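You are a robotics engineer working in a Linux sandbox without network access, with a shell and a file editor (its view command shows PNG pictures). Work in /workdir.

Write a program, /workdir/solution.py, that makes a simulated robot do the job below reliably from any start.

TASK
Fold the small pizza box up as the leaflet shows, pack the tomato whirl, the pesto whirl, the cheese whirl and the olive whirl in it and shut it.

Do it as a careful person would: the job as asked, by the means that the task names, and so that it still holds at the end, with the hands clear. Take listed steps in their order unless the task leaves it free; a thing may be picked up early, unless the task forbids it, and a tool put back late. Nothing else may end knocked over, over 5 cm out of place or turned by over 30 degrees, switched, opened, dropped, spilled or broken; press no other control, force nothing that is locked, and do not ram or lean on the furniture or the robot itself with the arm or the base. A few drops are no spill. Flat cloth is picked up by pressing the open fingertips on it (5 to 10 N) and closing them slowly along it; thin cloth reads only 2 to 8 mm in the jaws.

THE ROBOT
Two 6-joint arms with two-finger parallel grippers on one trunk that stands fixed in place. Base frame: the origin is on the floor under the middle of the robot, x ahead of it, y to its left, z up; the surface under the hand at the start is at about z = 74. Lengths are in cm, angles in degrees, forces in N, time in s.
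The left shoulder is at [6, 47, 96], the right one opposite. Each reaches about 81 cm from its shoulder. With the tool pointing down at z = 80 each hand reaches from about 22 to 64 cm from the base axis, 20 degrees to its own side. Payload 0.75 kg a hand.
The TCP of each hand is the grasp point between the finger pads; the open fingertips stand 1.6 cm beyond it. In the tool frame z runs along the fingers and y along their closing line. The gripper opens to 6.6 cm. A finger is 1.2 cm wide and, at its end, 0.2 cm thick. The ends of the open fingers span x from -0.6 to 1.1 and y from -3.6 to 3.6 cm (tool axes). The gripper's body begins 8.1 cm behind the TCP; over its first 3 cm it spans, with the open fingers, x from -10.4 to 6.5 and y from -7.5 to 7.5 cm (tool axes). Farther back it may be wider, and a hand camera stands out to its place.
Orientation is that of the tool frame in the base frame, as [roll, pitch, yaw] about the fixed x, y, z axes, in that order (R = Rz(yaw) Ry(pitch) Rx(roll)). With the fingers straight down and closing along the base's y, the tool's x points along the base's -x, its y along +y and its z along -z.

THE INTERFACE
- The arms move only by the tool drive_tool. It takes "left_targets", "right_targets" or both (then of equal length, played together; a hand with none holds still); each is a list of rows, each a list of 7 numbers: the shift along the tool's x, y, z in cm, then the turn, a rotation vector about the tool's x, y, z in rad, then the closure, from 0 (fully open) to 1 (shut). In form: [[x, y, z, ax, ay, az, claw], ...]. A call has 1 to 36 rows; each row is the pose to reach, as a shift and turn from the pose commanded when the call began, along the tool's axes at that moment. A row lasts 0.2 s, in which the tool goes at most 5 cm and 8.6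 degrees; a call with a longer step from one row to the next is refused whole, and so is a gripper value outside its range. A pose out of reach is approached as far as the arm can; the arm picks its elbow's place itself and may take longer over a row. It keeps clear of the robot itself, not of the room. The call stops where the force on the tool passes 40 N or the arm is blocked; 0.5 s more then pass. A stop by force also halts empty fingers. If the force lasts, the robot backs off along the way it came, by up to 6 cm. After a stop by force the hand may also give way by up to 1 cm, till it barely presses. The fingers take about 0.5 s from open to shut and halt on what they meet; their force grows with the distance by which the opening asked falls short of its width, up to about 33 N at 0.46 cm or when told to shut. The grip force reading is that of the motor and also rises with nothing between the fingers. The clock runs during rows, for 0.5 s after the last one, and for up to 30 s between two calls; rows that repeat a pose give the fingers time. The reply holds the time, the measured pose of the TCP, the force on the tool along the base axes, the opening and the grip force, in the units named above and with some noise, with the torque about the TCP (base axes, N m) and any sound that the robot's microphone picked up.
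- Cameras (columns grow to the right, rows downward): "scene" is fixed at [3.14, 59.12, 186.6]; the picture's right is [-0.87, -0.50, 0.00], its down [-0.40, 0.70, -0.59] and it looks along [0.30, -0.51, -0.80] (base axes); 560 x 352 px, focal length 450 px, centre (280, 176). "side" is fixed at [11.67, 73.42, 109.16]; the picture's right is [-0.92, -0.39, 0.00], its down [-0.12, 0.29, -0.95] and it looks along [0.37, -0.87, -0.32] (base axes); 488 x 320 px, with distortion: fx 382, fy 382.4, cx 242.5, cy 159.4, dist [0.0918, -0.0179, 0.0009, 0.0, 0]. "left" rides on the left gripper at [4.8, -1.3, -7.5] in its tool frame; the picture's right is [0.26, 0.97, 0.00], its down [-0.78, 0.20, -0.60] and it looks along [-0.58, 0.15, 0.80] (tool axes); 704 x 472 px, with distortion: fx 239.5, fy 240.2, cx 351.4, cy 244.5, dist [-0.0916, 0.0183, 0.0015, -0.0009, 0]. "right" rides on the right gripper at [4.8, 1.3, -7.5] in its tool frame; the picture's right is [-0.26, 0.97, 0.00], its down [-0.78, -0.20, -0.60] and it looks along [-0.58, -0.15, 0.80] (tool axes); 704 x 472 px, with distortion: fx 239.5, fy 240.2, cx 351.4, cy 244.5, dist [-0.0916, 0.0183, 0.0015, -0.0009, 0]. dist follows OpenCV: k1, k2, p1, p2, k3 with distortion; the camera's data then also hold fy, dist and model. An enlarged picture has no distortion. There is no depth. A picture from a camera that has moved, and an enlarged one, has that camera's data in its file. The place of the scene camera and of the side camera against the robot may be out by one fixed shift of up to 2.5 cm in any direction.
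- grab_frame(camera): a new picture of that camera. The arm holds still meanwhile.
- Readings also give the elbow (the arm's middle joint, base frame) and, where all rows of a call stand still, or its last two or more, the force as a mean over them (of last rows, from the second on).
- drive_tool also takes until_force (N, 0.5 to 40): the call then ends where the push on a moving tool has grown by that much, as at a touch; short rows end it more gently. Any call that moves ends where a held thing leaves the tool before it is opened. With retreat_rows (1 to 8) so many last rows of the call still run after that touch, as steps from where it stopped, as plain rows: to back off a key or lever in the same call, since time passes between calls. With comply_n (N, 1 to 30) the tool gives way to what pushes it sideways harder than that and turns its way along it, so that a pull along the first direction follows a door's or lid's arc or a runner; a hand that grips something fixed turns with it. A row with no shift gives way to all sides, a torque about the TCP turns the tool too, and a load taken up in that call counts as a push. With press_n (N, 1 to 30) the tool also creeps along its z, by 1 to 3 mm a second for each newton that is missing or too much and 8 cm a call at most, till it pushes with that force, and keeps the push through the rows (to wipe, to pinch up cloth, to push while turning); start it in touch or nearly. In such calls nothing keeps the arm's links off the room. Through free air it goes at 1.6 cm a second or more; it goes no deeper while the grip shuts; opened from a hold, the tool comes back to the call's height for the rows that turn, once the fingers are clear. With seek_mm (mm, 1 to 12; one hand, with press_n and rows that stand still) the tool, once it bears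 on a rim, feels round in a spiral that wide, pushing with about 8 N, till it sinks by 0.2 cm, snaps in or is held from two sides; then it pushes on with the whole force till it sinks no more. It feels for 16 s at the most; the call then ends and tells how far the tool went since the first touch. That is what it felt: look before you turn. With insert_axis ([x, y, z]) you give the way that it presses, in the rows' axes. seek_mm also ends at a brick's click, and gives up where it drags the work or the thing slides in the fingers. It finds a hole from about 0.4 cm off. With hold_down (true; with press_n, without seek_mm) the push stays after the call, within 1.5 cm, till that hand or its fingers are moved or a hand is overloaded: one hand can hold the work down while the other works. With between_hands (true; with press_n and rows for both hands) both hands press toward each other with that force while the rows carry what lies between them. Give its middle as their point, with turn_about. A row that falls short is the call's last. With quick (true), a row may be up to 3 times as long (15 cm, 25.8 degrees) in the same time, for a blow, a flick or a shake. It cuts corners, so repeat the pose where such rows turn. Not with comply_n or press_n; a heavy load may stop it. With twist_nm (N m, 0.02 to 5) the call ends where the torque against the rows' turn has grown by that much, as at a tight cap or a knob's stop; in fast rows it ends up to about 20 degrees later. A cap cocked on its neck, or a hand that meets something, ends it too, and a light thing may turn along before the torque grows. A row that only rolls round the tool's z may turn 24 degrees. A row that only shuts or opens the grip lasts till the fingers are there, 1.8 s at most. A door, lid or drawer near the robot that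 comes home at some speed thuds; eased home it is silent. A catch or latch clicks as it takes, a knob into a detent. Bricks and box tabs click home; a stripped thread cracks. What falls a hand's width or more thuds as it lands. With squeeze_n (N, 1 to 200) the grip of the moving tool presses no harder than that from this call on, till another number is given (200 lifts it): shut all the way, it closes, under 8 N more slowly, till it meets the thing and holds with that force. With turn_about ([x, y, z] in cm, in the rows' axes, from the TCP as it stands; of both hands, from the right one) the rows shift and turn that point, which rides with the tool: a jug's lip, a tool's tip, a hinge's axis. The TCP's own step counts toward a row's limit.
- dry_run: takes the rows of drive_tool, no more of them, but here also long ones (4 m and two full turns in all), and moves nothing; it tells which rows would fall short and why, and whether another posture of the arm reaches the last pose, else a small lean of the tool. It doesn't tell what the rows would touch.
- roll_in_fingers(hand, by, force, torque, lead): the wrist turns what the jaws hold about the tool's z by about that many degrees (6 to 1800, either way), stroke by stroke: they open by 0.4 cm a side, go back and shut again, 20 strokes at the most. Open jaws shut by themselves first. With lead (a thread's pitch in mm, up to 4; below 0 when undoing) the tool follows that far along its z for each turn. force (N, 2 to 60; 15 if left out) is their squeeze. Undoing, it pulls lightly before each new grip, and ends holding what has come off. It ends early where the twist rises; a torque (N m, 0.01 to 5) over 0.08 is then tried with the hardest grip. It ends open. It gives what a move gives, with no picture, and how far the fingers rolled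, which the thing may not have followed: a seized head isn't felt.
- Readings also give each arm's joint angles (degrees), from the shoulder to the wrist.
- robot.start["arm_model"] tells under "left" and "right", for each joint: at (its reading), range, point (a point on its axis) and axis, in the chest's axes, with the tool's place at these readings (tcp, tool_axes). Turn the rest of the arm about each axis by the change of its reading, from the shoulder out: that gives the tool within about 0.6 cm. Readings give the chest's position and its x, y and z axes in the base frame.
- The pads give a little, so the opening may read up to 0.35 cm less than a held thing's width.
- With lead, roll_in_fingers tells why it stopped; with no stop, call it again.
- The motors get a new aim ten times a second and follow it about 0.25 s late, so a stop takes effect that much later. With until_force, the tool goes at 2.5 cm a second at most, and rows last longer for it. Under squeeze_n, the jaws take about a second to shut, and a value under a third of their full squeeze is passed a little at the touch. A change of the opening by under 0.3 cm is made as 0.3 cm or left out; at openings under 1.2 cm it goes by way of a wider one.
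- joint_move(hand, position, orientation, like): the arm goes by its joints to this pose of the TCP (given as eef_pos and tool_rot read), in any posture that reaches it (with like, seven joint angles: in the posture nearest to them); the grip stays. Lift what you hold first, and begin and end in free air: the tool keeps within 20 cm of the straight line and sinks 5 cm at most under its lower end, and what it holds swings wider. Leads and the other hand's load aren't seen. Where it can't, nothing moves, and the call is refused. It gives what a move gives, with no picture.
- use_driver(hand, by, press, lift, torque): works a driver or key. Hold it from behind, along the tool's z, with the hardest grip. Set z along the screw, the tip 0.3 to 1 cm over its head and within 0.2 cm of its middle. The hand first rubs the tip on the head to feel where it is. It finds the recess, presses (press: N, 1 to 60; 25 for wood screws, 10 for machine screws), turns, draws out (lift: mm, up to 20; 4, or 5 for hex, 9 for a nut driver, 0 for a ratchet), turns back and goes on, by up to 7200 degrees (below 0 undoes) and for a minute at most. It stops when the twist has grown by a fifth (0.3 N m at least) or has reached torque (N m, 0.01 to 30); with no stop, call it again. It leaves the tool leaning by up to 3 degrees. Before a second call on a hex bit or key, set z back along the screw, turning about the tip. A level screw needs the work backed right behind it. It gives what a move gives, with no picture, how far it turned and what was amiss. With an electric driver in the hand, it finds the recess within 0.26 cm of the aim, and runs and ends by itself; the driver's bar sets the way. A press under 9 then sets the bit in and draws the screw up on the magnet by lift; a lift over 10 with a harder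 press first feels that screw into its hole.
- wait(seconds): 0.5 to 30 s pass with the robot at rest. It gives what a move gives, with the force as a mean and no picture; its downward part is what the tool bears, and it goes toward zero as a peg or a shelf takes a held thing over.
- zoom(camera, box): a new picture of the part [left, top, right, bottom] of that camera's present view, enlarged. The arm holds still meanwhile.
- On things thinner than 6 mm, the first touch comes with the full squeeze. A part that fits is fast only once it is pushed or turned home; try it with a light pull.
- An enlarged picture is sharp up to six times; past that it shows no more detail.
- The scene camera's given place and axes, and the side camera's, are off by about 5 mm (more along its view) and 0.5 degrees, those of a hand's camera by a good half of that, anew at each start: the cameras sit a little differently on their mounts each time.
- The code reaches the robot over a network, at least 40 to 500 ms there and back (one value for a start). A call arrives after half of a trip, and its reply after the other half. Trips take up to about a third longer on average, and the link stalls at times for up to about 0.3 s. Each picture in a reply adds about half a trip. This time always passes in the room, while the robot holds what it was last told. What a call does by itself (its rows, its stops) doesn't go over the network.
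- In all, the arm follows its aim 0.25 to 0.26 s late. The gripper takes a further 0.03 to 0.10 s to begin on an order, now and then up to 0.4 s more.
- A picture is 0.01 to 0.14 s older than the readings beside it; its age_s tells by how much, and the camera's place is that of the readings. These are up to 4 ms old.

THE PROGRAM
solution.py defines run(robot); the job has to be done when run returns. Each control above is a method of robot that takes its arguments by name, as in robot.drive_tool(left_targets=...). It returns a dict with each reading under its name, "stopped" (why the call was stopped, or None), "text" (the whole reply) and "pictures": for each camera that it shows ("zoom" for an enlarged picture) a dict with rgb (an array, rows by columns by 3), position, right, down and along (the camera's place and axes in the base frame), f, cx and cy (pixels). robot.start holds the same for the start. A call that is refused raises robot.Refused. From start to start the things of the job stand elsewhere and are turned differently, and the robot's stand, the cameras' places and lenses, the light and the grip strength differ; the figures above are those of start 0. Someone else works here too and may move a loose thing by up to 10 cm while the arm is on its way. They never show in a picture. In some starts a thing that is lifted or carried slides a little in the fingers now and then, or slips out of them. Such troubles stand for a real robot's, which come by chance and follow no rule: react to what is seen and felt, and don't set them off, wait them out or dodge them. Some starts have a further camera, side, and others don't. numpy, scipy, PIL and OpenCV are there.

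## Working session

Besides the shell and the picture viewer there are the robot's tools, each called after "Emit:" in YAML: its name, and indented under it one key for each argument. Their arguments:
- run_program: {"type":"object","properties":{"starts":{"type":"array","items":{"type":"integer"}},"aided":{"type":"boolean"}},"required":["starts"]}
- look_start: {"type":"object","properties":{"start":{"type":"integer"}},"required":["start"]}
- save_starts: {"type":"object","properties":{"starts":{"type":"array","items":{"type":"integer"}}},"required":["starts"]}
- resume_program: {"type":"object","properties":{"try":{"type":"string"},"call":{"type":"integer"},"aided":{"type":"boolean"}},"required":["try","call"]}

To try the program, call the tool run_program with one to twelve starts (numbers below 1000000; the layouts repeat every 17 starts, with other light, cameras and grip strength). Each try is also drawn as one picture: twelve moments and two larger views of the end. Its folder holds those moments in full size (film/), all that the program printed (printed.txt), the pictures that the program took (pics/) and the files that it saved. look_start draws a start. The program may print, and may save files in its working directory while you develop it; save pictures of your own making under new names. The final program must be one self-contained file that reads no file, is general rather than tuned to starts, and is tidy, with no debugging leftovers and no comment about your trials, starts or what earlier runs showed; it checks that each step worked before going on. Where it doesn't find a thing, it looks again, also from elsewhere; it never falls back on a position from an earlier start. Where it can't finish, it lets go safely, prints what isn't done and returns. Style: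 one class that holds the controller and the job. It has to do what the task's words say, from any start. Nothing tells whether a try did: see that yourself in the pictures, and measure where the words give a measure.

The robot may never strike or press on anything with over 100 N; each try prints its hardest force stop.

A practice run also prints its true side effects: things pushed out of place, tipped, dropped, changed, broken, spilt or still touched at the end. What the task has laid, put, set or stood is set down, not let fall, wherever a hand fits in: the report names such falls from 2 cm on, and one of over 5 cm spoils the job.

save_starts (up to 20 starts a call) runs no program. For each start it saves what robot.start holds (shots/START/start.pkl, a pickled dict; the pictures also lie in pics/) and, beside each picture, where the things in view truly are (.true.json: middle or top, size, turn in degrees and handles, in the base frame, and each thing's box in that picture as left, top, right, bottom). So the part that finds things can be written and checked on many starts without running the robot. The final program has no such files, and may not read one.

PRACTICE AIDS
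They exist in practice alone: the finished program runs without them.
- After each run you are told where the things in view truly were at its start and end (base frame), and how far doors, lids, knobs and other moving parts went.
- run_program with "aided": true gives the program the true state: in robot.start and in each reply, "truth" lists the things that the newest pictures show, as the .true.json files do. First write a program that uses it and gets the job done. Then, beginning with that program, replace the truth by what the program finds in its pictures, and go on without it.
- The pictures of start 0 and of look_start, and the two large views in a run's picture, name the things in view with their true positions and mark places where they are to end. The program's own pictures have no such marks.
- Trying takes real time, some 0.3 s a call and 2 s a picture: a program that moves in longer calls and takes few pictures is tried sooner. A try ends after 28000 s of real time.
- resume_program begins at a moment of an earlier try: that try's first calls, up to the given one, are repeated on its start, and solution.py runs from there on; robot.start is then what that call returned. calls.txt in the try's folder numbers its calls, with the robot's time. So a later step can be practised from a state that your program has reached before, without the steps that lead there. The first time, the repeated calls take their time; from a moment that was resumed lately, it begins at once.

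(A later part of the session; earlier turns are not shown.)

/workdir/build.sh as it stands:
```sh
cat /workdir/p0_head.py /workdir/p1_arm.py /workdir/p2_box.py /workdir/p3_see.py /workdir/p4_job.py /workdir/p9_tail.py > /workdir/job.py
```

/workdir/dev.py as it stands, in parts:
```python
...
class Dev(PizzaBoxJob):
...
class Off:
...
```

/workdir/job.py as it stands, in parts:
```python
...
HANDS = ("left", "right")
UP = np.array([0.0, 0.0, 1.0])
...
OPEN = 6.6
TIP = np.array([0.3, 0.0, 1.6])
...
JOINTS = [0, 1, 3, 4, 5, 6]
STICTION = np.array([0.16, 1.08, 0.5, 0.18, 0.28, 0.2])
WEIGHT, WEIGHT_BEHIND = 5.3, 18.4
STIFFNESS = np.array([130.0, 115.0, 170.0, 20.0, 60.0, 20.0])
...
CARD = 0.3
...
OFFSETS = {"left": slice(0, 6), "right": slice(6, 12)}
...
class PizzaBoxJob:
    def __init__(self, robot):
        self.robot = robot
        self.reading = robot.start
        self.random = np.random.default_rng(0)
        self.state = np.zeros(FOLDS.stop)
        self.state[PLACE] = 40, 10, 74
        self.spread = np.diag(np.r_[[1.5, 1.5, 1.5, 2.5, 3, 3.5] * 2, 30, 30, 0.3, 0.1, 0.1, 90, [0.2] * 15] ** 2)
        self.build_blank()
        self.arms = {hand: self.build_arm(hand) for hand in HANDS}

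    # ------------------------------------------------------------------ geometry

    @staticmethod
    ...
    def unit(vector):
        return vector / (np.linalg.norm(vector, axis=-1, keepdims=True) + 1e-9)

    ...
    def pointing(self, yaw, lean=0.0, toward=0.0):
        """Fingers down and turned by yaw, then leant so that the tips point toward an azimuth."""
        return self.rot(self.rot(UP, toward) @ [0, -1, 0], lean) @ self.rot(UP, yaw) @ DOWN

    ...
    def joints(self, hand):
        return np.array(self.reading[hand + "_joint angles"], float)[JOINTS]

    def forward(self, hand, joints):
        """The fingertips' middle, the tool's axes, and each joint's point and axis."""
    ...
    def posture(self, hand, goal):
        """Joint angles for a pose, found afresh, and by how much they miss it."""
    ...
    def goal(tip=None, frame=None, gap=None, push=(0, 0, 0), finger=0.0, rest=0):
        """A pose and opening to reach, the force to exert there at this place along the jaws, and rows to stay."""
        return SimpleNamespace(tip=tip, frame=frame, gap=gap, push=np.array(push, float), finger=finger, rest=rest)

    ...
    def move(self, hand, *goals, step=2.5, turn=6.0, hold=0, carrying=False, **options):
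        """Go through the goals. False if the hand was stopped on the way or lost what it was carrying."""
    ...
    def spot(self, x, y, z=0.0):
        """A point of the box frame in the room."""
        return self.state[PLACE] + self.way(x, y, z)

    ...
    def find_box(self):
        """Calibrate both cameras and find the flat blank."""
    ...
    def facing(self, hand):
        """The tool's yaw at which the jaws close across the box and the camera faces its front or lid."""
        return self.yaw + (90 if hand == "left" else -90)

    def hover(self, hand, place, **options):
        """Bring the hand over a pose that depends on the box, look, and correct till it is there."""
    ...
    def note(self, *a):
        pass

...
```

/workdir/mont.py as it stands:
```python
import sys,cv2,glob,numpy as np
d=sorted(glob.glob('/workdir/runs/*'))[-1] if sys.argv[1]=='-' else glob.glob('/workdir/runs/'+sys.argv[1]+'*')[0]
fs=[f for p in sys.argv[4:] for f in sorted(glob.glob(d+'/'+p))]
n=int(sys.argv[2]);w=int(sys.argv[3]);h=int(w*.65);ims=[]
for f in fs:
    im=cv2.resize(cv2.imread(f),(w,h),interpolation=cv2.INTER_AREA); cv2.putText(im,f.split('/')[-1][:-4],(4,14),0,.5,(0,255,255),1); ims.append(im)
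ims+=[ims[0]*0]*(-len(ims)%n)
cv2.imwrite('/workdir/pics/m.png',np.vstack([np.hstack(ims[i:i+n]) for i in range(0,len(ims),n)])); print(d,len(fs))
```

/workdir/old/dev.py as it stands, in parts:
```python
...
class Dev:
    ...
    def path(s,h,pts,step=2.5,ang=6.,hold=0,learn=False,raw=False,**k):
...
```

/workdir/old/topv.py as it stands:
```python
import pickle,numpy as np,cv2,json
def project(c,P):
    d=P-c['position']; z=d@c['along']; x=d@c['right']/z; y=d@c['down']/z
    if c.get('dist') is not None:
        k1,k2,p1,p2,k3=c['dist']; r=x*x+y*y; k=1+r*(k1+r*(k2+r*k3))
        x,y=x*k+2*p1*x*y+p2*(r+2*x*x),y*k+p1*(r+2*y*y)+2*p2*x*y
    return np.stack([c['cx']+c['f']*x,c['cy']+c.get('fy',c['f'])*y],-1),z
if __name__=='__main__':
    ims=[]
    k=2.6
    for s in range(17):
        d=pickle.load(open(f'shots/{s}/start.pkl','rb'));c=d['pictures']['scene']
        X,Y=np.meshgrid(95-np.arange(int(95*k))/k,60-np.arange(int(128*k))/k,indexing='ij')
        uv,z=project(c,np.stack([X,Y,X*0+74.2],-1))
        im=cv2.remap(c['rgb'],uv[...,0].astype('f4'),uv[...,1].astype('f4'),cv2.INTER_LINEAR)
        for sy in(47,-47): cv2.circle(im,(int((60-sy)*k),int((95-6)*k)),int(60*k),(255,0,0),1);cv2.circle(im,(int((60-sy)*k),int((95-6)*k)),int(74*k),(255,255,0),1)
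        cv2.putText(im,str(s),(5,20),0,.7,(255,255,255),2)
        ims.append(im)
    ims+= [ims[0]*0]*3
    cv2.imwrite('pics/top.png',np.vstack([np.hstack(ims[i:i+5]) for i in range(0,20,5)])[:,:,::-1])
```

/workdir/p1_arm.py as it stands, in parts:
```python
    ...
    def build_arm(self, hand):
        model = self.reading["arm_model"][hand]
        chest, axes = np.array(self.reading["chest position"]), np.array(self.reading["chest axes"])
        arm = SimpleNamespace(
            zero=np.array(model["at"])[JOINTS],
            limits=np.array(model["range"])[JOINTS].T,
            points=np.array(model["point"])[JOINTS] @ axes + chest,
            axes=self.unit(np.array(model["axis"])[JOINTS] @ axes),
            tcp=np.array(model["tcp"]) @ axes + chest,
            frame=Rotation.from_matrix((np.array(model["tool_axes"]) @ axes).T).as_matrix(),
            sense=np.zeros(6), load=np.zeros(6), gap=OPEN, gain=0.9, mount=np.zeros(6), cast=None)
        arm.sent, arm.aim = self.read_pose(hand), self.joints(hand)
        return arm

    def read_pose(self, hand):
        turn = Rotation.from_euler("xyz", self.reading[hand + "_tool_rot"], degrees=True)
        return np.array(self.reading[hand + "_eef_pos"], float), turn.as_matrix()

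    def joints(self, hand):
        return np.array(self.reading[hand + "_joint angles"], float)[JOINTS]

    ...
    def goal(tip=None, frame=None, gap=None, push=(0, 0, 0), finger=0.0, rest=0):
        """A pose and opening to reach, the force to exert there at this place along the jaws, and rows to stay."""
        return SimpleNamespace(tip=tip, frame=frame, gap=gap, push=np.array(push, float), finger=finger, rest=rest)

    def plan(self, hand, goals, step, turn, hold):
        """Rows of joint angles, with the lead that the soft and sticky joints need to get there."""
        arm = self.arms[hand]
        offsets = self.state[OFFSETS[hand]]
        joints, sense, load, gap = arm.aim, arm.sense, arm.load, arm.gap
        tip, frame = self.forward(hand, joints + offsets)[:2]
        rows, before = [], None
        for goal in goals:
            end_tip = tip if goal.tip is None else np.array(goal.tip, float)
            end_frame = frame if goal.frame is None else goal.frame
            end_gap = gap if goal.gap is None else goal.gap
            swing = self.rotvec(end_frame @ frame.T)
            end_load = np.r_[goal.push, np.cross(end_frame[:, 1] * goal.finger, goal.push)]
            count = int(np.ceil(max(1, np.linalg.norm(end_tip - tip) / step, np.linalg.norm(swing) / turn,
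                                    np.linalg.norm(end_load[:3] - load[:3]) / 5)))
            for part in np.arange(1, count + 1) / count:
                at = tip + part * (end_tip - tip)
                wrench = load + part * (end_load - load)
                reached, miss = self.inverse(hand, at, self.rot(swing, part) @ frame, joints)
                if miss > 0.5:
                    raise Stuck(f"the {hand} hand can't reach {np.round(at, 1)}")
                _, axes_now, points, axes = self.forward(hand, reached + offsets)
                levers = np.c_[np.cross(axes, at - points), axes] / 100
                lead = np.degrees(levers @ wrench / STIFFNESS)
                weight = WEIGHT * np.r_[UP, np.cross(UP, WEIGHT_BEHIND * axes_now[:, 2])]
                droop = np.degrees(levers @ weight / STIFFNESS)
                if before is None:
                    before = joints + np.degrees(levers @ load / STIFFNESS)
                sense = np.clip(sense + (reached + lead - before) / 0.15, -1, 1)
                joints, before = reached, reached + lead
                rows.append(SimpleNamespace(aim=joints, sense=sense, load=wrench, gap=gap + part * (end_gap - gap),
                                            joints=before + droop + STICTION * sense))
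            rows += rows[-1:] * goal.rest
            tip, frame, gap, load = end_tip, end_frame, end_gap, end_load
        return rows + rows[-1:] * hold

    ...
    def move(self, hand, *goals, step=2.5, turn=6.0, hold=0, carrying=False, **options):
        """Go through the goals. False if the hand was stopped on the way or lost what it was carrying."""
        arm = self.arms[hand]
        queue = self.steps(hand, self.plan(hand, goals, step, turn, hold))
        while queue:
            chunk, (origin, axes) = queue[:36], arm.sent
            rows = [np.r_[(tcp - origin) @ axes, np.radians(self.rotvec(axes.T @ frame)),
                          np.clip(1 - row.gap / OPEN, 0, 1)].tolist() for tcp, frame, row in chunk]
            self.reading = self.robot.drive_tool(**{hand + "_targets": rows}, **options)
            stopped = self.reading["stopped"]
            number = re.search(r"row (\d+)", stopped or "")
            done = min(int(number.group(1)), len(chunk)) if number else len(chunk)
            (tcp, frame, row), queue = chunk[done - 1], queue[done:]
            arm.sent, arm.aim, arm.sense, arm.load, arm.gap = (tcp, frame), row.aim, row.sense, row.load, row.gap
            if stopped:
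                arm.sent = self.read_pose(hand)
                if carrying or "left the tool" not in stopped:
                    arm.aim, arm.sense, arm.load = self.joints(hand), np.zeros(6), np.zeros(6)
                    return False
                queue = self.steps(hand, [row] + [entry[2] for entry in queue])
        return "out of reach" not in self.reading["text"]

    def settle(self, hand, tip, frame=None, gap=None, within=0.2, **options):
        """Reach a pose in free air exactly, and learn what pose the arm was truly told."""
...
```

Emit:
run_program:
  starts: [7]
  aided: true

```text
start 7: the program ran to its end; ended at 69 s after 46 calls; force stops 1, the hardest at 40 N; side effects: wj box is still touched; picture: runs/032_start7/film.png
truly, at the start (base frame, cm): small pizza box middle [41.1, 7.8, 74.1], turned -177.0 degrees; tomato whirl middle [35.7, -35.6, 75.5], turned -81.0 degrees; small pizza box inside top [41.1, 7.7, 74.3], turned -177.0 degrees; pesto whirl middle [37.1, -44.1, 75.5], turned -11.0 degrees; cheese whirl middle [44.2, -34.2, 75.5], turned 59.0 degrees; olive whirl middle [45.6, -42.7, 75.5], turned 129.0 degrees; small pizza box right back ear middle [31.0, -3.9, 74.1], turned to 0.0 degrees (shut 90.0, open 0.0); small pizza box right side middle [30.4, 7.3, 74.1], turned to -0.0 degrees (shut 90.0, open 0.0); small pizza box back wall middle [41.7, -3.4, 74.1], turned to -0.0 degrees (shut 90.0, open 0.0); small pizza box right lid wing middle [32.6, -14.9, 74.1], turned to 0.0 degrees (shut 90.0, open 0.0); small pizza box lid middle [42.2, -14.1, 74.1], turned to 0.0 degrees (shut 90.0, open 0.0); small pizza box right front ear middle [29.8, 18.5, 74.1], turned to -0.0 degrees (shut 90.0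, open 0.0); small pizza box left back ear middle [52.4, -2.8, 74.1], turned to 0.0 degrees (shut 90.0, open 0.0); small pizza box front wall middle [40.5, 19.0, 74.1], turned to -0.0 degrees (shut 90.0, open 0.0); small pizza box left side middle [51.8, 8.4, 74.1], turned to -0.0 degrees (shut 90.0, open 0.0); small baking tray middle [40.7, -39.2, 74.5], turned -81.0 degrees
truly, at the end (base frame, cm): small pizza box middle [36.9, 15.5, 90.5], turned -176.0 degrees; tomato whirl middle [35.7, -35.6, 75.5], turned -81.0 degrees; small pizza box inside top [36.8, 15.3, 90.6], turned -176.0 degrees; pesto whirl middle [37.1, -44.1, 75.5], turned -11.0 degrees; cheese whirl middle [44.2, -34.2, 75.5], turned 59.0 degrees; olive whirl middle [45.6, -42.7, 75.5], turned 129.0 degrees; small pizza box right side middle [31.3, 15.1, 81.9], turned to 36.0 degrees (shut 90.0, open 0.0); small pizza box right front ear middle [30.7, 26.3, 81.8], turned to 0.0 degrees (shut 90.0, open 0.0); small pizza box front wall middle [36.3, 26.7, 90.5], turned to 0.7 degrees (shut 90.0, open 0.0); small pizza box right back ear middle [31.9, 3.9, 82.0], turned to 0.1 degrees (shut 90.0, open 0.0); small pizza box wall top middle [36.1, 29.6, 90.5], turned to -0.0 degrees (shut 90.0, open 0.0); small pizza box back wall middle [37.6, 4.3, 90.6], turned to -1.6 degrees (shut 90.0, open 0.0); small pizza box inner wall middle [35.9, 32.4, 90.4], turned to -0.0 degrees (shut 90.0, open 0.0); small pizza box left side middle [41.4, 15.8, 100.3], turned to 0.3 degrees (shut 90.0, open 0.0); small pizza box left front ear middle [40.7, 27.0, 100.2], turned to 0.1 degrees (shut 90.0, open 0.0); small pizza box left back ear middle [42.0, 4.7, 100.4], turned to 0.2 degrees (shut 90.0, open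 0.0)
truly, parts that move: small pizza box right back ear turns from 90 (shut) to 0 (open) degrees: 0 at the start, 0 to 0.1 on the way, 0.1 at the end; small pizza box right side turns from 90 (shut) to 0 (open) degrees: -0 at the start, -0 to 68.9 on the way, 36 at the end; small pizza box back wall turns from 90 (shut) to 0 (open) degrees: -0 at the start, -1.6 to 0.1 on the way, -1.6 at the end; small pizza box right lid wing turns from 90 (shut) to 0 (open) degrees: 0 at the start, 0 to 0 on the way, 0 at the end; small pizza box lid turns from 90 (shut) to 0 (open) degrees: 0 at the start, 0 to 0 on the way, 0 at the end; small pizza box right front ear turns from 90 (shut) to 0 (open) degrees: -0 at the start, -0 to -0 on the way, 0 at the end; small pizza box left back ear turns from 90 (shut) to 0 (open) degrees: 0 at the start, 0 to 0.2 on the way, 0.2 at the end; small pizza box front wall turns from 90 (shut) to 0 (open) degrees: -0 at the start, -0 to 0.7 on the way, 0.7 at the end
```

```bash
cd /workdir; ./lg | grep -v ' ear l\| shut'
```

```text
/workdir/runs/032_start7/
 0 look l ok 67/113 s0 box 40.7,7.6,182 err(-0.4,-0.2,-1) 
 3 look l ok 74/121 s1 box 40.6,7.5,183 err(-0.5,-0.3,-0) 
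 5 look l ok 59/98 s0 box 40.7,7.4,182 err(-0.4,-0.4,-1) 
   9 drag l at [0.2  0.33 0.35] err [0.2  0.33 0.05] w 6.59/6.6 gf 0 F [ 10 -14   4] | 39.3,15.0,183  
 12 look l ok 69/113 s1 box 39.1,14.6,183 err(-0.2,-0.4,-0) 
 14 look l ok 60/96 s0 box 39.1,14.6,183 err(-0.2,-0.4,-0) 
   19 drag l at [0.17 0.43 0.34] err [0.17 0.43 0.04] w 6.6/6.6 gf 0 F [ 10 -13   2] | 39.1,15.9,183  
 22 look l ok 63/101 s1 box 38.9,15.6,182 err(-0.2,-0.4,-1) 
SAVED drag at call 22
 24 look l ok 82/135 s0 box 38.8,15.6,182 err(-0.3,-0.4,-1) 
   26 touch l at [10.59 -2.32  0.48] err [ 0.17 -0.32  0.08] w 6.6/6.6 gf 0 F [ 2 -1 26] | 39.1,16.0,183  
   !! 27 ['stopped in row 5 (left hand): the force on the tool passed its limit at 40 N (the readings are from after the ']
   27 down l at [10.5  -2.27  0.22] err [0. 0. 0.] w 6.54/6.6 gf 0 F [-2  1  5] | 39.1,16.0,183  
   29 roll l at [ 9.97 -2.1   0.95] err [ 0.52 -0.1   0.1 ] w 5.85/5.4 gf 6 F [-16  13  23] | 39.3,15.9,183  rs=16
   30 roll l at [ 9.63 -2.12  1.62] err [ 0.42 -0.12  0.11] w 5.71/5.3 gf 8 F [-17  13  24] | 39.3,15.8,183  rs=32
   31 roll l at [ 9.19 -2.03  2.1 ] err [ 0.39 -0.03  0.04] w 5.44/5.2 gf 6 F [-18  11  22] | 39.4,15.8,183  rs=47
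 35 look l ok 82/135 s1 box 39.6,15.2,183 err(-0.4,-0.4,-0) rs=20/20
   37 down l at [10.08 -1.95  0.35] err [-0.08  0.05  0.05] w 6.6/6.6 gf 0 F [ 3 -4 26] | 40.0,15.6,183  rs=20
   39 roll l at [ 9.52 -1.94  1.2 ] err [-0.15  0.06  0.06] w 5.73/5.4 gf 8 F [-9  8 24] | 40.0,15.6,183  rs=41
   40 roll l at [ 8.98 -1.98  1.89] err [-0.21  0.02  0.06] w 5.34/5.1 gf 3 F [-11   7  23] | 40.0,15.6,183  rs=62
   !! 41 ['stopped in row 6 (left hand): the held thing left the tool; the commanded pose is now the measured one']
   42 roll l at [ 9.03 -1.98  2.23] err [ 0.5   0.02 -0.07] w 4.68/4.7 gf 0 F [-10   4  18] | 40.4,15.5,182  rs=68
 46 look l FAIL -8/146 s24 box 36.9,16.1,183 err(-0.0,0.6,-1) rs=88/36~15
 46 look l FAIL -31/130 s3 box 44.9,14.7,177 err(8.0,-0.8,-7) rs=55/36~15
Traceback (most recent call last):
  File "/workdir/dev.py", line 59, in run
    try: f(robot)
  File "solution.py", line 11, in run
    d.fold(job,78,152)
  File "/workdir/job.py", line 740, in fold
    self.hover(job.hand, lambda: self.jaws(job, 1.5, 0, OPEN, 9))
  File "/workdir/job.py", line 641, in hover
    raise Stuck("the box isn't to be seen")
job.Stuck: the box isn't to be seen
```

```bash
cd /workdir; ls runs/032_start7/film runs/032_start7/pics; tail -8 runs/032_start7/calls.txt; python3 mont.py - 3 560 'film/*1[01]*' 'film/*end*' 'pics/04*_left.png'
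```

```text
runs/032_start7/film:
00_0s.png
01_7s.png
02_15s.png
03_21s.png
04_28s.png
05_33s.png
06_45s.png
07_52s.png
08_58s.png
09_63s.png
10_68s.png
11_69s.png

runs/032_start7/pics:
000_left.json
000_left.png
000_right.json
000_right.png
000_scene.json
000_scene.png
000_side.json
000_side.png
003_left.json
003_left.png
006_left.json
006_left.png
014_left.json
014_left.png
016_left.json
016_left.png
026_left.json
026_left.png
028_left.json
028_left.png
042_left.json
042_left.png
057_left.json
057_left.png
39 57.6 s drive_tool
40 59.6 s drive_tool
41 62.2 s drive_tool
42 63.2 s drive_tool
43 66.2 s drive_tool
44 67.2 s drive_tool
45 68.4 s drive_tool
46 68.7 s grab_frame
/workdir/runs/032_start7 3
```

View /workdir/pics/m.png

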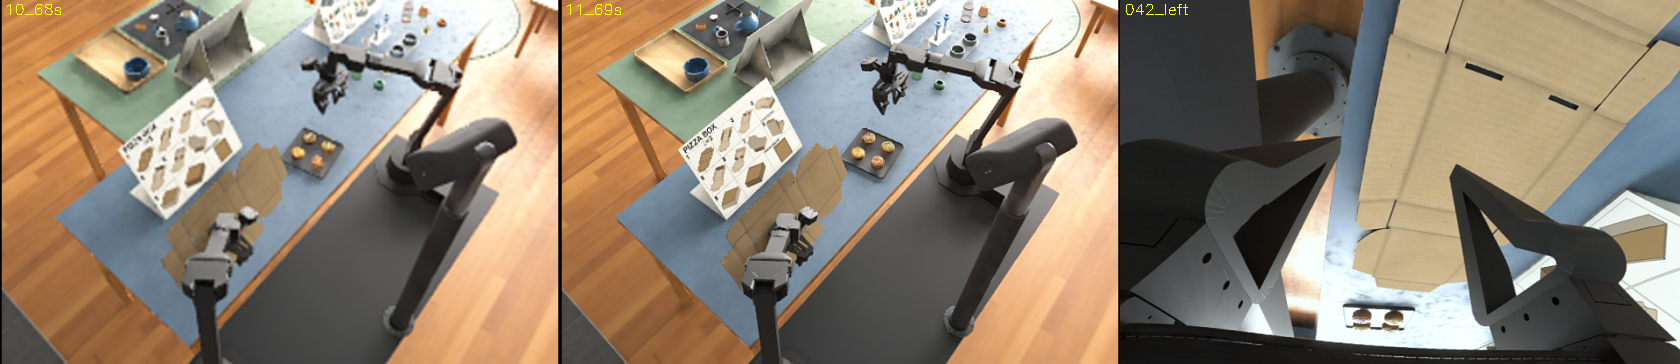

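```bash
cd /workdir; python3 - <<'E'
import cv2,numpy as np
d='runs/032_start7/'
ims=[cv2.resize(cv2.imread(d+'film/'+f)[140:330,110:330],(440,380),interpolation=cv2.INTER_CUBIC) for f in ('09_63s.png','11_69s.png')]
print(cv2.imread(d+'film/09_63s.png').shape)
ims.append(cv2.resize(cv2.imread(d+'pics/057_left.png'),(567,380)))
cv2.imwrite('pics/m.png',np.hstack(ims))
E
```

```text
(400, 640, 3)
```

View /workdir/pics/m.png

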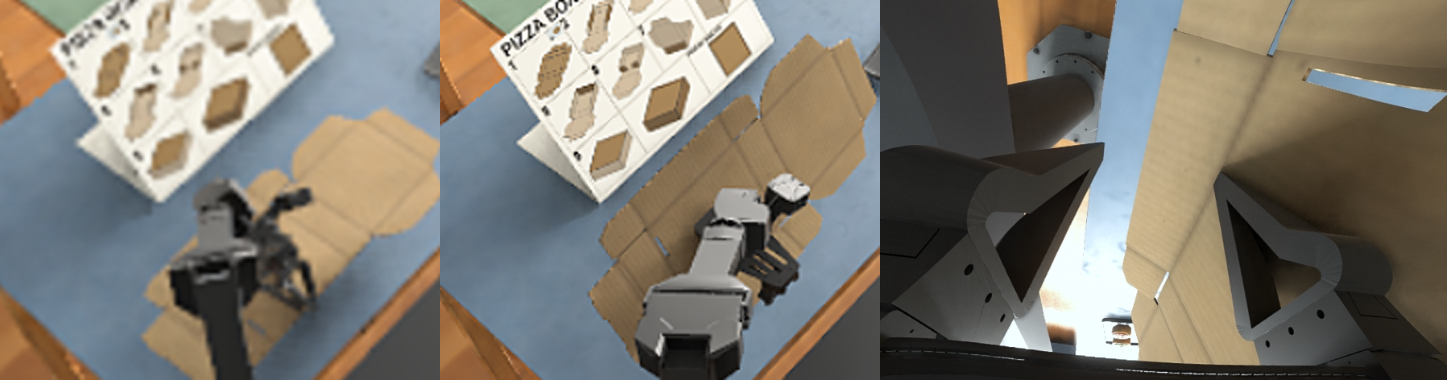

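```bash
cd /workdir
cat > solution.py <<'E'
import sys
sys.path.insert(0,'/workdir')
from dev import *
import job as J
@guard
def run(robot):
    d=Dev(robot); J.STICTION[:]=0; J.WEIGHT=0; rng=np.random.default_rng(1); out=[]
    for h,k in (('left',1),('right',-1)):
      a=d.arms[h]
      for mode in (0,1):
        d.move(h,d.goal(np.array([40,k*12,84.]),d.pointing(0)))
        if mode: ok=d.move(h,d.goal(np.array([40,k*12,75.])),d.goal(push=-60*UP))
        else: ok=d.move(h,d.goal(np.array([45,k*17,94.])),until_force=0.5)
        print(h,ok,d.reading['text'][:600] if k==1 else d.reading['stopped'])
        d.move(h,d.goal(np.array([40,k*12,88.]))); n=0
        while n<9:
            p=np.array([rng.uniform(30,50),k*rng.uniform(8,32),rng.uniform(84,92)]); R=d.pointing(rng.uniform(-110,110),rng.choice([0,25,45]),rng.uniform(0,360))
            q0,miss=d.posture(h,d.goal(p,R))
            if miss>.05 or q0[1]>62 or abs(q0[5])>150 or (p-21*R[:,2])[0]<27 or q0[4]<25 or q0[4]>115: continue
            n+=1; sg=rng.choice([-1,1],6); pre=[]
            t,RR=d.forward(h,(a.aim+q0)/2)[:2]; pre=[d.goal(t+[0,0,4],RR)]
            for f in (1,-1):
                gs=[d.goal(*d.forward(h,q0+f*x*sg)[:2]) for x in (-3,-2,-1,0)]
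                ok=d.move(h,*pre,*gs,turn=8,step=4); pre=[]
                out.append((h,a.aim.copy(),d.joints(h),f*sg,mode))
      d.move(h,d.goal(np.array([35,k*45,95.]),d.pointing(0)))
    pickle.dump(out,open('lag.pkl','wb')); print(len(out))
E
cat > t2.py <<'E'
from dev import *
import glob
out=pickle.load(open(sorted(glob.glob('runs/*/lag.pkl'))[-1],'rb')); d=Dev(Off(7))
for h in HANDS:
  for m in (0,1):
    o=[x for x in out if x[0]==h and x[4]==m]; A=[];b=[];Gs=[];C=[]
    for x,y in zip(o[::2],o[1::2]):
        q=x[1]; l=(x[1]-x[2]+y[1]-y[2])/2
        tip,R,P,X=d.forward(h,q); lev=np.c_[np.cross(X,tip-P),X]/100
        r=l-np.degrees(lev@(5.3*np.r_[UP,np.cross(UP,18.4*R[:,2])])/STIFFNESS); b.append(r); C.append(np.r_[np.radians(np.cross(X,tip-P)).T@r,X.T@r])
    print(h,m,np.mean(b,0),np.std(b,0),np.mean(C,0),np.std(C,0))
E
```

```text
(no output)
```

Emit:
run_program:
  starts: [7]
  aided: true

```text
start 7: the program ran to its end; ended at 226 s after 86 calls; force stops 2, the hardest at 42 N; side effects: none; picture: runs/033_start7/film.png
truly, at the start (base frame, cm): small pizza box middle [41.1, 7.8, 74.1], turned -177.0 degrees; tomato whirl middle [35.7, -35.6, 75.5], turned -81.0 degrees; small pizza box inside top [41.1, 7.7, 74.3], turned -177.0 degrees; pesto whirl middle [37.1, -44.1, 75.5], turned -11.0 degrees; cheese whirl middle [44.2, -34.2, 75.5], turned 59.0 degrees; olive whirl middle [45.6, -42.7, 75.5], turned 129.0 degrees; small pizza box right back ear middle [31.0, -3.9, 74.1], turned to 0.0 degrees (shut 90.0, open 0.0); small pizza box right side middle [30.4, 7.3, 74.1], turned to -0.0 degrees (shut 90.0, open 0.0); small pizza box back wall middle [41.7, -3.4, 74.1], turned to -0.0 degrees (shut 90.0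, open 0.0); small pizza box right lid wing middle [32.6, -14.9, 74.1], turned to 0.0 degrees (shut 90.0, open 0.0); small pizza box lid middle [42.2, -14.1, 74.1], turned to 0.0 degrees (shut 90.0, open 0.0); small pizza box right front ear middle [29.8, 18.5, 74.1], turned to -0.0 degrees (shut 90.0, open 0.0); small pizza box left back ear middle [52.4, -2.8, 74.1], turned to 0.0 degrees (shut 90.0, open 0.0); small pizza box front wall middle [40.5, 19.0, 74.1], turned to -0.0 degrees (shut 90.0, open 0.0); small pizza box left side middle [51.8, 8.4, 74.1], turned to -0.0 degrees (shut 90.0, open 0.0); small baking tray middle [40.7, -39.2, 74.5], turned -81.0 degrees
truly, at the end (base frame, cm): small pizza box middle [41.0, 7.8, 74.2], turned -177.0 degrees; tomato whirl middle [35.7, -35.6, 75.5], turned -81.0 degrees; small pizza box inside top [41.0, 7.6, 74.3], turned -177.0 degrees; pesto whirl middle [37.1, -44.1, 75.5], turned -11.0 degrees; cheese whirl middle [44.2, -34.2, 75.5], turned 59.0 degrees; olive whirl middle [45.6, -42.7, 75.5], turned 129.0 degrees; small baking tray middle [40.7, -39.2, 74.5], turned -81.0 degrees; small pizza box inner wall middle [40.2, 24.7, 74.1], turned to 0.0 degrees (shut 90.0, open 0.0); small pizza box lid flap middle [42.7, -24.3, 74.2], turned to 0.2 degrees (shut 90.0, open 0.0); small pizza box wall top middle [40.3, 21.9, 74.1], turned to 0.0 degrees (shut 90.0, open 0.0); small pizza box front wall middle [40.5, 19.0, 74.1], turned to 0.0 degrees (shut 90.0, open 0.0); small pizza box right front ear middle [29.8, 18.5, 74.2], turned to 0.0 degrees (shut 90.0, open 0.0); small pizza box right lid wing middle [32.5, -14.9, 74.2], turned to 0.3 degrees (shut 90.0, open 0.0); small pizza box left front ear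 middle [51.1, 19.6, 74.2], turned to 0.0 degrees (shut 90.0, open 0.0); small pizza box lid middle [42.2, -14.1, 74.1], turned to 0.1 degrees (shut 90.0, open 0.0); small pizza box left lid wing middle [51.8, -13.9, 74.2], turned to 0.1 degrees (shut 90.0, open 0.0)
truly, parts that move: small pizza box right back ear turns from 90 (shut) to 0 (open) degrees: 0 at the start, 0 to 0.1 on the way, 0.1 at the end; small pizza box right side turns from 90 (shut) to 0 (open) degrees: -0 at the start, -0 to 0.1 on the way, 0.1 at the end; small pizza box back wall turns from 90 (shut) to 0 (open) degrees: -0 at the start, -0.1 to 0.1 on the way, -0.1 at the end; small pizza box right lid wing turns from 90 (shut) to 0 (open) degrees: 0 at the start, 0 to 0.3 on the way, 0.3 at the end; small pizza box lid turns from 90 (shut) to 0 (open) degrees: 0 at the start, 0 to 0.1 on the way, 0.1 at the end; small pizza box right front ear turns from 90 (shut) to 0 (open) degrees: -0 at the start, -0 to -0 on the way, 0 at the end; small pizza box left back ear turns from 90 (shut) to 0 (open) degrees: 0 at the start, 0 to 0.1 on the way, 0.1 at the end; small pizza box front wall turns from 90 (shut) to 0 (open) degrees: -0 at the start, -0 to -0 on the way, 0 at the end
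```

```bash
cd /workdir; ./lg 1 400; python3 t2.py
```

```text
/workdir/runs/033_start7/
   !! 2 ['stopped in row 1 (left hand): the force on the tool changed by as much as was asked; the commanded pose now li']
left False time_s: 3.8
left_eef_pos: [40.26, 12.09, 84.65]
left_tool_rot: [179.4, -0.9, 179.8]
left_force: [2.5, -2.2, 1.6]
left_wrist_torque: [0.3, 0.16, -0.05]
left_opening: 6.6
left_grip_force: 0.0
left_joint angles: [45.5, 34.9, 0.0, 79.9, 0.3, 66.2, 45.1]
left_elbow: [21.48, 31.3, 117.21]
right_eef_pos: [33.82, -36.21, 105.82]
right_tool_rot: [180.0, -0.4, -180.0]
right_force: [2.2, 1.6, 2.7]
right_wrist_torque: [-0.13, 0.12, -0.03]
right_opening: 6.6
right_grip_force: 0.0
right_joint angles: [21.1, -11.3, 0.0, 102.8, 0.1, 88.9, 21.1]
right_elbow: [5.99, -46.98, 126.59]
left joints allow a turn abou
   !! 23 ['stopped in row 10 (left hand): the force on the tool passed its limit at 42 N (the readings are from after the']
left False time_s: 62.1
left_eef_pos: [39.94, 12.12, 75.9]
left_tool_rot: [179.6, -0.7, -180.0]
left_force: [1.4, 0.8, 4.3]
left_wrist_torque: [-0.36, -0.04, 0.01]
left_opening: 6.52
left_grip_force: 0.0
left_joint angles: [45.7, 43.2, 0.0, 83.4, 0.4, 54.2, 45.4]
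left_elbow: [23.42, 29.21, 113.79]
right_eef_pos: [33.79, -36.23, 105.83]
right_tool_rot: [179.9, -0.3, 180.0]
right_force: [0.2, -0.3, -0.7]
right_wrist_torque: [-0.02, -0.01, 0.0]
right_opening: 6.6
right_grip_force: 0.1
right_joint angles: [21.0, -11.4, 0.0, 102.9, 0.2, 88.8, 21.0]
right_elbow: [5.89, -47.02, 126.59]
left joints allow a turn 
   !! 45 ['stopped in row 1 (right hand): the force on the tool changed by as much as was asked; the commanded pose now l']
right False stopped in row 1 (right hand): the force on the tool changed by as much as was asked; the commanded pose now lies on the row's line, as far along as the tool got
   !! 66 ['stopped in row 10 (right hand): the force on the tool passed its limit at 42 N (the readings are from after th']
right False stopped in row 10 (right hand): the force on the tool passed its limit at 42 N (the readings are from after the stop); the commanded pose is now the measured one
72
left 0 [-0.18  0.79  0.22 -0.47  0.14  0.08] [0.08 0.13 0.22 0.48 0.2  0.31] [-0.14  0.37 -0.7   0.94  0.87 -0.08] [0.05 0.08 0.14 0.15 0.09 0.1 ]
left 1 [-0.07  0.95  0.24 -0.1   0.17 -0.03] [0.08 0.12 0.12 0.25 0.13 0.16] [-0.21  0.27 -0.85  0.91  1.04 -0.  ] [0.08 0.05 0.11 0.1  0.09 0.12]
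right 0 [ 0.05  0.98  0.05 -0.3   0.18  0.27] [0.09 0.1  0.13 0.23 0.27 0.19] [-0.17 -0.2  -0.79 -1.02  0.89 -0.08] [0.06 0.06 0.11 0.08 0.09 0.06]
right 1 [ 0.13  0.98  0.25 -0.26 -0.03  0.21] [0.08 0.15 0.16 0.31 0.28 0.2 ] [-0.25 -0.15 -0.87 -1.01  0.92  0.02] [0.04 0.06 0.13 0.05 0.12 0.05]
```

```bash
cd /workdir; cat > t2.py <<'E'
from dev import *
for n in (7,2):
    out,s0,arms=pickle.load(open(f'runs/030_start{n}/lag.pkl','rb')); d=Dev(Off(n))
    for h in HANDS:
        o=[x for x in out if x[0]==h]; T=[];L=[];Mn=[];Fs=[]
        for x,y in zip(o[::2],o[1::2]):
            tip,R,P,X=d.forward(h,x[1]); tcp=tip-R@TIP; lev=np.c_[np.cross(X,tcp-P)/100,X]
            t1,t2=(lev@np.r_[z[6],z[7]] for z in (x,y)); T.append((t1-t2)/2*x[3]); L.append((y[2]-x[2])/2*x[3]); Mn.append((t1+t2)/2); Fs.append(x[6])
        T=np.array(T);L=np.array(L)
        print(n,h,'fric',T.mean(0),T.std(0),'kp',T.mean(0)/np.radians(L.mean(0)),'mean',np.mean(Mn,0),'F',np.std(Fs,0))
E
python3 t2.py
```

```text
7 left fric [-0.31 -1.12 -3.21 -0.12  0.   -0.02] [0.59 1.69 1.42 0.24 2.13 0.04] kp [-146.21  -58.22 -370.58  -39.46    0.23   -5.01] mean [-0.02  0.51  0.18 -0.01 -0.09 -0.  ] F [8.7  7.84 4.55]
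7 right fric [-0.07 -0.91 -2.87  0.04  0.9  -0.03] [0.67 1.35 1.29 0.37 1.71 0.04] kp [ -21.01  -47.35 -391.87   16.12  159.92   -6.59] mean [-0.01  0.55  0.12 -0.02 -0.2  -0.01] F [8.53 7.02 3.8 ]
2 left fric [-0.37 -1.17 -3.08 -0.14 -0.01 -0.03] [0.47 1.61 1.2  0.24 1.99 0.04] kp [-116.15  -62.93 -374.97  -45.06   -2.44   -8.22] mean [ 0.01  0.52  0.14  0.01 -0.15 -0.  ] F [7.86 6.97 4.54]
2 right fric [-0.07 -0.83 -3.38  0.07  0.97 -0.02] [0.81 1.52 1.29 0.42 1.91 0.04] kp [ -22.44  -46.06 -334.97   17.58  197.46   -8.04] mean [-0.03  0.53  0.08 -0.02 -0.23 -0.  ] F [9.52 7.71 3.69]
```

```bash
cd /workdir; cat > t2.py <<'E'
from dev import *
for n in (7,2):
    out,s0,arms=pickle.load(open(f'runs/030_start{n}/lag.pkl','rb')); d=Dev(Off(n))
    for h in HANDS:
      o=[x for x in out if x[0]==h]
      for mode in ('pos6','pos3','w.3','w.1','w1'):
        A=[];b=[]
        for x,y in zip(o[::2],o[1::2]):
            tip,R,P,X=d.forward(h,x[1]); tcp=tip-R@TIP; lev=np.c_[np.cross(X,tcp-P)/100,X]
            if mode=='pos6': M=np.linalg.pinv(lev[:,:3])
            elif mode=='pos3': M=np.c_[np.linalg.inv(lev[:3,:3]),np.zeros((3,3))]
            else: lam=float(mode[1:])*.3; M=np.linalg.solve(lev.T@lev+np.diag([0,0,0]+[lam**2]*3),lev.T)[:3]
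            A.append(M*x[3]); b.append(-(np.array(x[6])-y[6])/2)
        A=np.vstack(A);b=np.concatenate(b); w=np.linalg.lstsq(A,b,rcond=None)[0]; print(n,h,mode,'fric',w,'res %.2f of %.2f'%((b-A@w).std(),b.std()))
E
python3 t2.py
```

```text
7 left pos6 fric [   0.34    2.41    4.07   -0.27   -0.46 -563.63] res 3.53 of 7.08
7 left pos3 fric [0.27 2.13 2.3  0.   0.   0.  ] res 3.13 of 7.08
7 left w.3 fric [ 0.14  2.21  1.71 -0.16  0.18  0.1 ] res 0.73 of 7.08
7 left w.1 fric [ 0.14  2.18  1.67 -0.15  0.17  0.1 ] res 0.75 of 7.08
7 left w1 fric [ 0.17  2.42  2.03 -0.21  0.3   0.12] res 0.95 of 7.08
7 right pos6 fric [  0.17   1.78   3.33   0.51  -1.26 946.8 ] res 3.09 of 6.78
7 right pos3 fric [0.07 1.97 1.92 0.   0.   0.  ] res 3.07 of 6.78
7 right w.3 fric [0.14 2.24 1.41 0.28 0.21 0.03] res 0.67 of 6.78
7 right w.1 fric [0.14 2.22 1.38 0.26 0.2  0.03] res 0.69 of 6.78
7 right w1 fric [0.17 2.44 1.67 0.46 0.47 0.  ] res 0.71 of 6.78
2 left pos6 fric [   0.37    2.21    3.82    0.12   -0.35 2726.78] res 3.16 of 6.69
2 left pos3 fric [0.34 2.04 2.17 0.   0.   0.  ] res 2.87 of 6.69
2 left w.3 fric [0.23 2.07 1.62 0.16 0.18 0.04] res 0.72 of 6.69
2 left w.1 fric [0.23 2.04 1.58 0.14 0.16 0.04] res 0.75 of 6.69
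2 left w1 fric [0.21 2.28 1.93 0.26 0.3  0.05] res 0.77 of 6.69
2 right pos6 fric [  0.22   1.58   4.07   0.8   -1.26 962.24] res 3.21 of 7.44
2 right pos3 fric [0.08 1.86 2.31 0.   0.   0.  ] res 3.42 of 7.44
2 right w.3 fric [ 0.2   2.18  1.66  0.18  0.39 -0.  ] res 0.93 of 7.44
2 right w.1 fric [ 0.2   2.17  1.61  0.17  0.39 -0.01] res 0.98 of 7.44
2 right w1 fric [0.23 2.32 2.03 0.22 0.55 0.  ] res 0.91 of 7.44
```

```bash
cd /workdir; python3 - <<'E'
s=open('p1_arm.py').read()
a=s.index("                _, axes_now, points, axes = self.forward(hand, reached + offsets)"); b=s.index("                sense = np.clip(")
s=s[:a]+'''                lead = self.lead(hand, reached, wrench)
'''+s[b:]
s=s.replace("rows, before = [], None","rows, before = [], joints + self.lead(hand, joints, load)")
s=s.replace("joints=before + droop + STICTION * sense","joints=before + STICTION * sense")
s=s.replace('''    def plan(self''','''    def lead(self, hand, joints, wrench=np.zeros(6)):
        """How far the soft joints must be told ahead to bear the hand and exert this force and torque."""
        tip, frame, points, axes = self.forward(hand, joints + self.state[OFFSETS[hand]])
        wrench = wrench + WEIGHT * np.r_[UP, np.cross(UP, WEIGHT_BEHIND * frame[:, 2])]
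        return np.degrees(np.c_[np.cross(axes, tip - points), axes] @ wrench / 100 / STIFFNESS)

    def resume(self, hand):
        """Take up an arm that has been told to stay where it is."""
        arm = self.arms[hand]
        arm.aim, arm.sense, arm.load, arm.gain = self.joints(hand), np.zeros(6), np.zeros(6), 0.8
        tip, frame = self.forward(hand, arm.aim + 0.75 * self.lead(hand, arm.aim))[:2]
        arm.sent = tip - frame @ TIP, frame

    def plan(self''')
s=s.replace('''                arm.sent = self.read_pose(hand)
                if carrying or "left the tool" not in stopped:
                    arm.aim, arm.sense, arm.load = self.joints(hand), np.zeros(6), np.zeros(6)
                    return False
''','''                self.resume(hand)
                if carrying or "left the tool" not in stopped:
                    return False
''')
a=s.index("        arm = SimpleNamespace("); b=s.index("    def joints(")
s=s[:a]+'''        return SimpleNamespace(
            zero=np.array(model["at"])[JOINTS],
            limits=np.array(model["range"])[JOINTS].T,
            points=np.array(model["point"])[JOINTS] @ axes + chest,
            axes=self.unit(np.array(model["axis"])[JOINTS] @ axes),
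            tcp=np.array(model["tcp"]) @ axes + chest,
            frame=Rotation.from_matrix((np.array(model["tool_axes"]) @ axes).T).as_matrix(),
            gap=OPEN, mount=np.zeros(6), cast=None)

'''+s[b:]
open('p1_arm.py','w').write(s)
s=open('p0_head.py').read()
s=s.replace("for hand in HANDS}\n","for hand in HANDS}\n        for hand in HANDS:\n            self.resume(hand)\n")
open('p0_head.py','w').write(s)
E
sh build.sh; grep -n read_pose job.py
cat > solution.py <<'E'
import sys
sys.path.insert(0,'/workdir')
from dev import *
@guard
def run(robot):
    d=Dev(robot); d.find_box(); h='left'
    for at in ((8,-8),(-8,2)):
        R=d.pointing(d.facing(h))
        d.hover(h,lambda:d.goal(d.spot(*at,8),R,OPEN))
        d.settle(h,d.spot(*at,1.5),R); d.note('settle',h)
        for z in (1.0,.7,.5,.3):
            d.move(h,d.goal(d.spot(*at,z))); d.note(f'z{z}',h)
        for p in (2,4,6,9,12,15,6,0):
            ok=d.move(h,d.goal(d.spot(*at,CARD),push=-p*UP)); d.note(f'p{p}',h); a=d.arms[h]
            print('      dq',a.aim+d.lead(h,a.aim,a.load)-d.lead(h,a.aim)+STICTION*a.sense-d.joints(h),a.sense)
        d.move(h,d.goal(d.spot(*at,8)))
E
```

```text
(no output)
```

Emit:
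run_program:
  starts: [7]
  aided: true

```text
start 7: the program ran to its end; ended at 39 s after 32 calls; force stops 2, the hardest at 40 N; side effects: none; picture: runs/034_start7/film.png
truly, at the start (base frame, cm): small pizza box middle [41.1, 7.8, 74.1], turned -177.0 degrees; tomato whirl middle [35.7, -35.6, 75.5], turned -81.0 degrees; small pizza box inside top [41.1, 7.7, 74.3], turned -177.0 degrees; pesto whirl middle [37.1, -44.1, 75.5], turned -11.0 degrees; cheese whirl middle [44.2, -34.2, 75.5], turned 59.0 degrees; olive whirl middle [45.6, -42.7, 75.5], turned 129.0 degrees; small pizza box right back ear middle [31.0, -3.9, 74.1], turned to 0.0 degrees (shut 90.0, open 0.0); small pizza box right side middle [30.4, 7.3, 74.1], turned to -0.0 degrees (shut 90.0, open 0.0); small pizza box back wall middle [41.7, -3.4, 74.1], turned to -0.0 degrees (shut 90.0, open 0.0); small pizza box right lid wing middle [32.6, -14.9, 74.1], turned to 0.0 degrees (shut 90.0, open 0.0); small pizza box lid middle [42.2, -14.1, 74.1], turned to 0.0 degrees (shut 90.0, open 0.0); small pizza box right front ear middle [29.8, 18.5, 74.1], turned to -0.0 degrees (shut 90.0, open 0.0); small pizza box left back ear middle [52.4, -2.8, 74.1], turned to 0.0 degrees (shut 90.0, open 0.0); small pizza box front wall middle [40.5, 19.0, 74.1], turned to -0.0 degrees (shut 90.0, open 0.0); small pizza box left side middle [51.8, 8.4, 74.1], turned to -0.0 degrees (shut 90.0, open 0.0); small baking tray middle [40.7, -39.2, 74.5], turned -81.0 degrees
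truly, at the end (base frame, cm): small pizza box middle [41.2, 7.7, 74.1], turned -177.0 degrees; tomato whirl middle [35.7, -35.6, 75.5], turned -81.0 degrees; small pizza box inside top [41.2, 7.6, 74.3], turned -177.0 degrees; pesto whirl middle [37.1, -44.1, 75.5], turned -11.0 degrees; cheese whirl middle [44.2, -34.2, 75.5], turned 59.0 degrees; olive whirl middle [45.6, -42.7, 75.5], turned 129.0 degrees; small pizza box left side middle [51.9, 8.3, 74.2], turned to 0.1 degrees (shut 90.0, open 0.0); small pizza box left back ear middle [52.5, -2.9, 74.2], turned to 0.1 degrees (shut 90.0, open 0.0); small pizza box back wall middle [41.8, -3.5, 74.1], turned to 0.0 degrees (shut 90.0, open 0.0); small pizza box left front ear middle [51.4, 19.5, 74.2], turned to 0.0 degrees (shut 90.0, open 0.0); small pizza box front wall middle [40.7, 19.0, 74.2], turned to 0.1 degrees (shut 90.0, open 0.0); small pizza box wall top middle [40.5, 21.8, 74.2], turned to -0.0 degrees (shut 90.0, open 0.0); small pizza box right side middle [30.5, 7.2, 74.2], turned to 0.0 degrees (shut 90.0, open 0.0); small pizza box left lid wing middle [52.0, -14.0, 74.2], turned to 0.0 degrees (shut 90.0, open 0.0); small pizza box inner wall middle [40.4, 24.7, 74.2], turned to -0.0 degrees (shut 90.0, open 0.0); small pizza box right back ear middle [31.1, -3.9, 74.2], turned to 0.1 degrees (shut 90.0, open 0.0)
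truly, parts that move: small pizza box right back ear turns from 90 (shut) to 0 (open) degrees: 0 at the start, 0 to 0.1 on the way, 0.1 at the end; small pizza box right side turns from 90 (shut) to 0 (open) degrees: -0 at the start, -0.2 to -0 on the way, 0 at the end; small pizza box back wall turns from 90 (shut) to 0 (open) degrees: -0 at the start, -0.1 to 0.1 on the way, 0 at the end; small pizza box right lid wing turns from 90 (shut) to 0 (open) degrees: 0 at the start, 0 to 0 on the way, 0 at the end; small pizza box lid turns from 90 (shut) to 0 (open) degrees: 0 at the start, 0 to 0.1 on the way, 0.1 at the end; small pizza box right front ear turns from 90 (shut) to 0 (open) degrees: -0 at the start, -0 to 1.7 on the way, 1.3 at the end; small pizza box left back ear turns from 90 (shut) to 0 (open) degrees: 0 at the start, 0 to 0.1 on the way, 0.1 at the end; small pizza box front wall turns from 90 (shut) to 0 (open) degrees: -0 at the start, -0 to 0.1 on the way, 0.1 at the end
```

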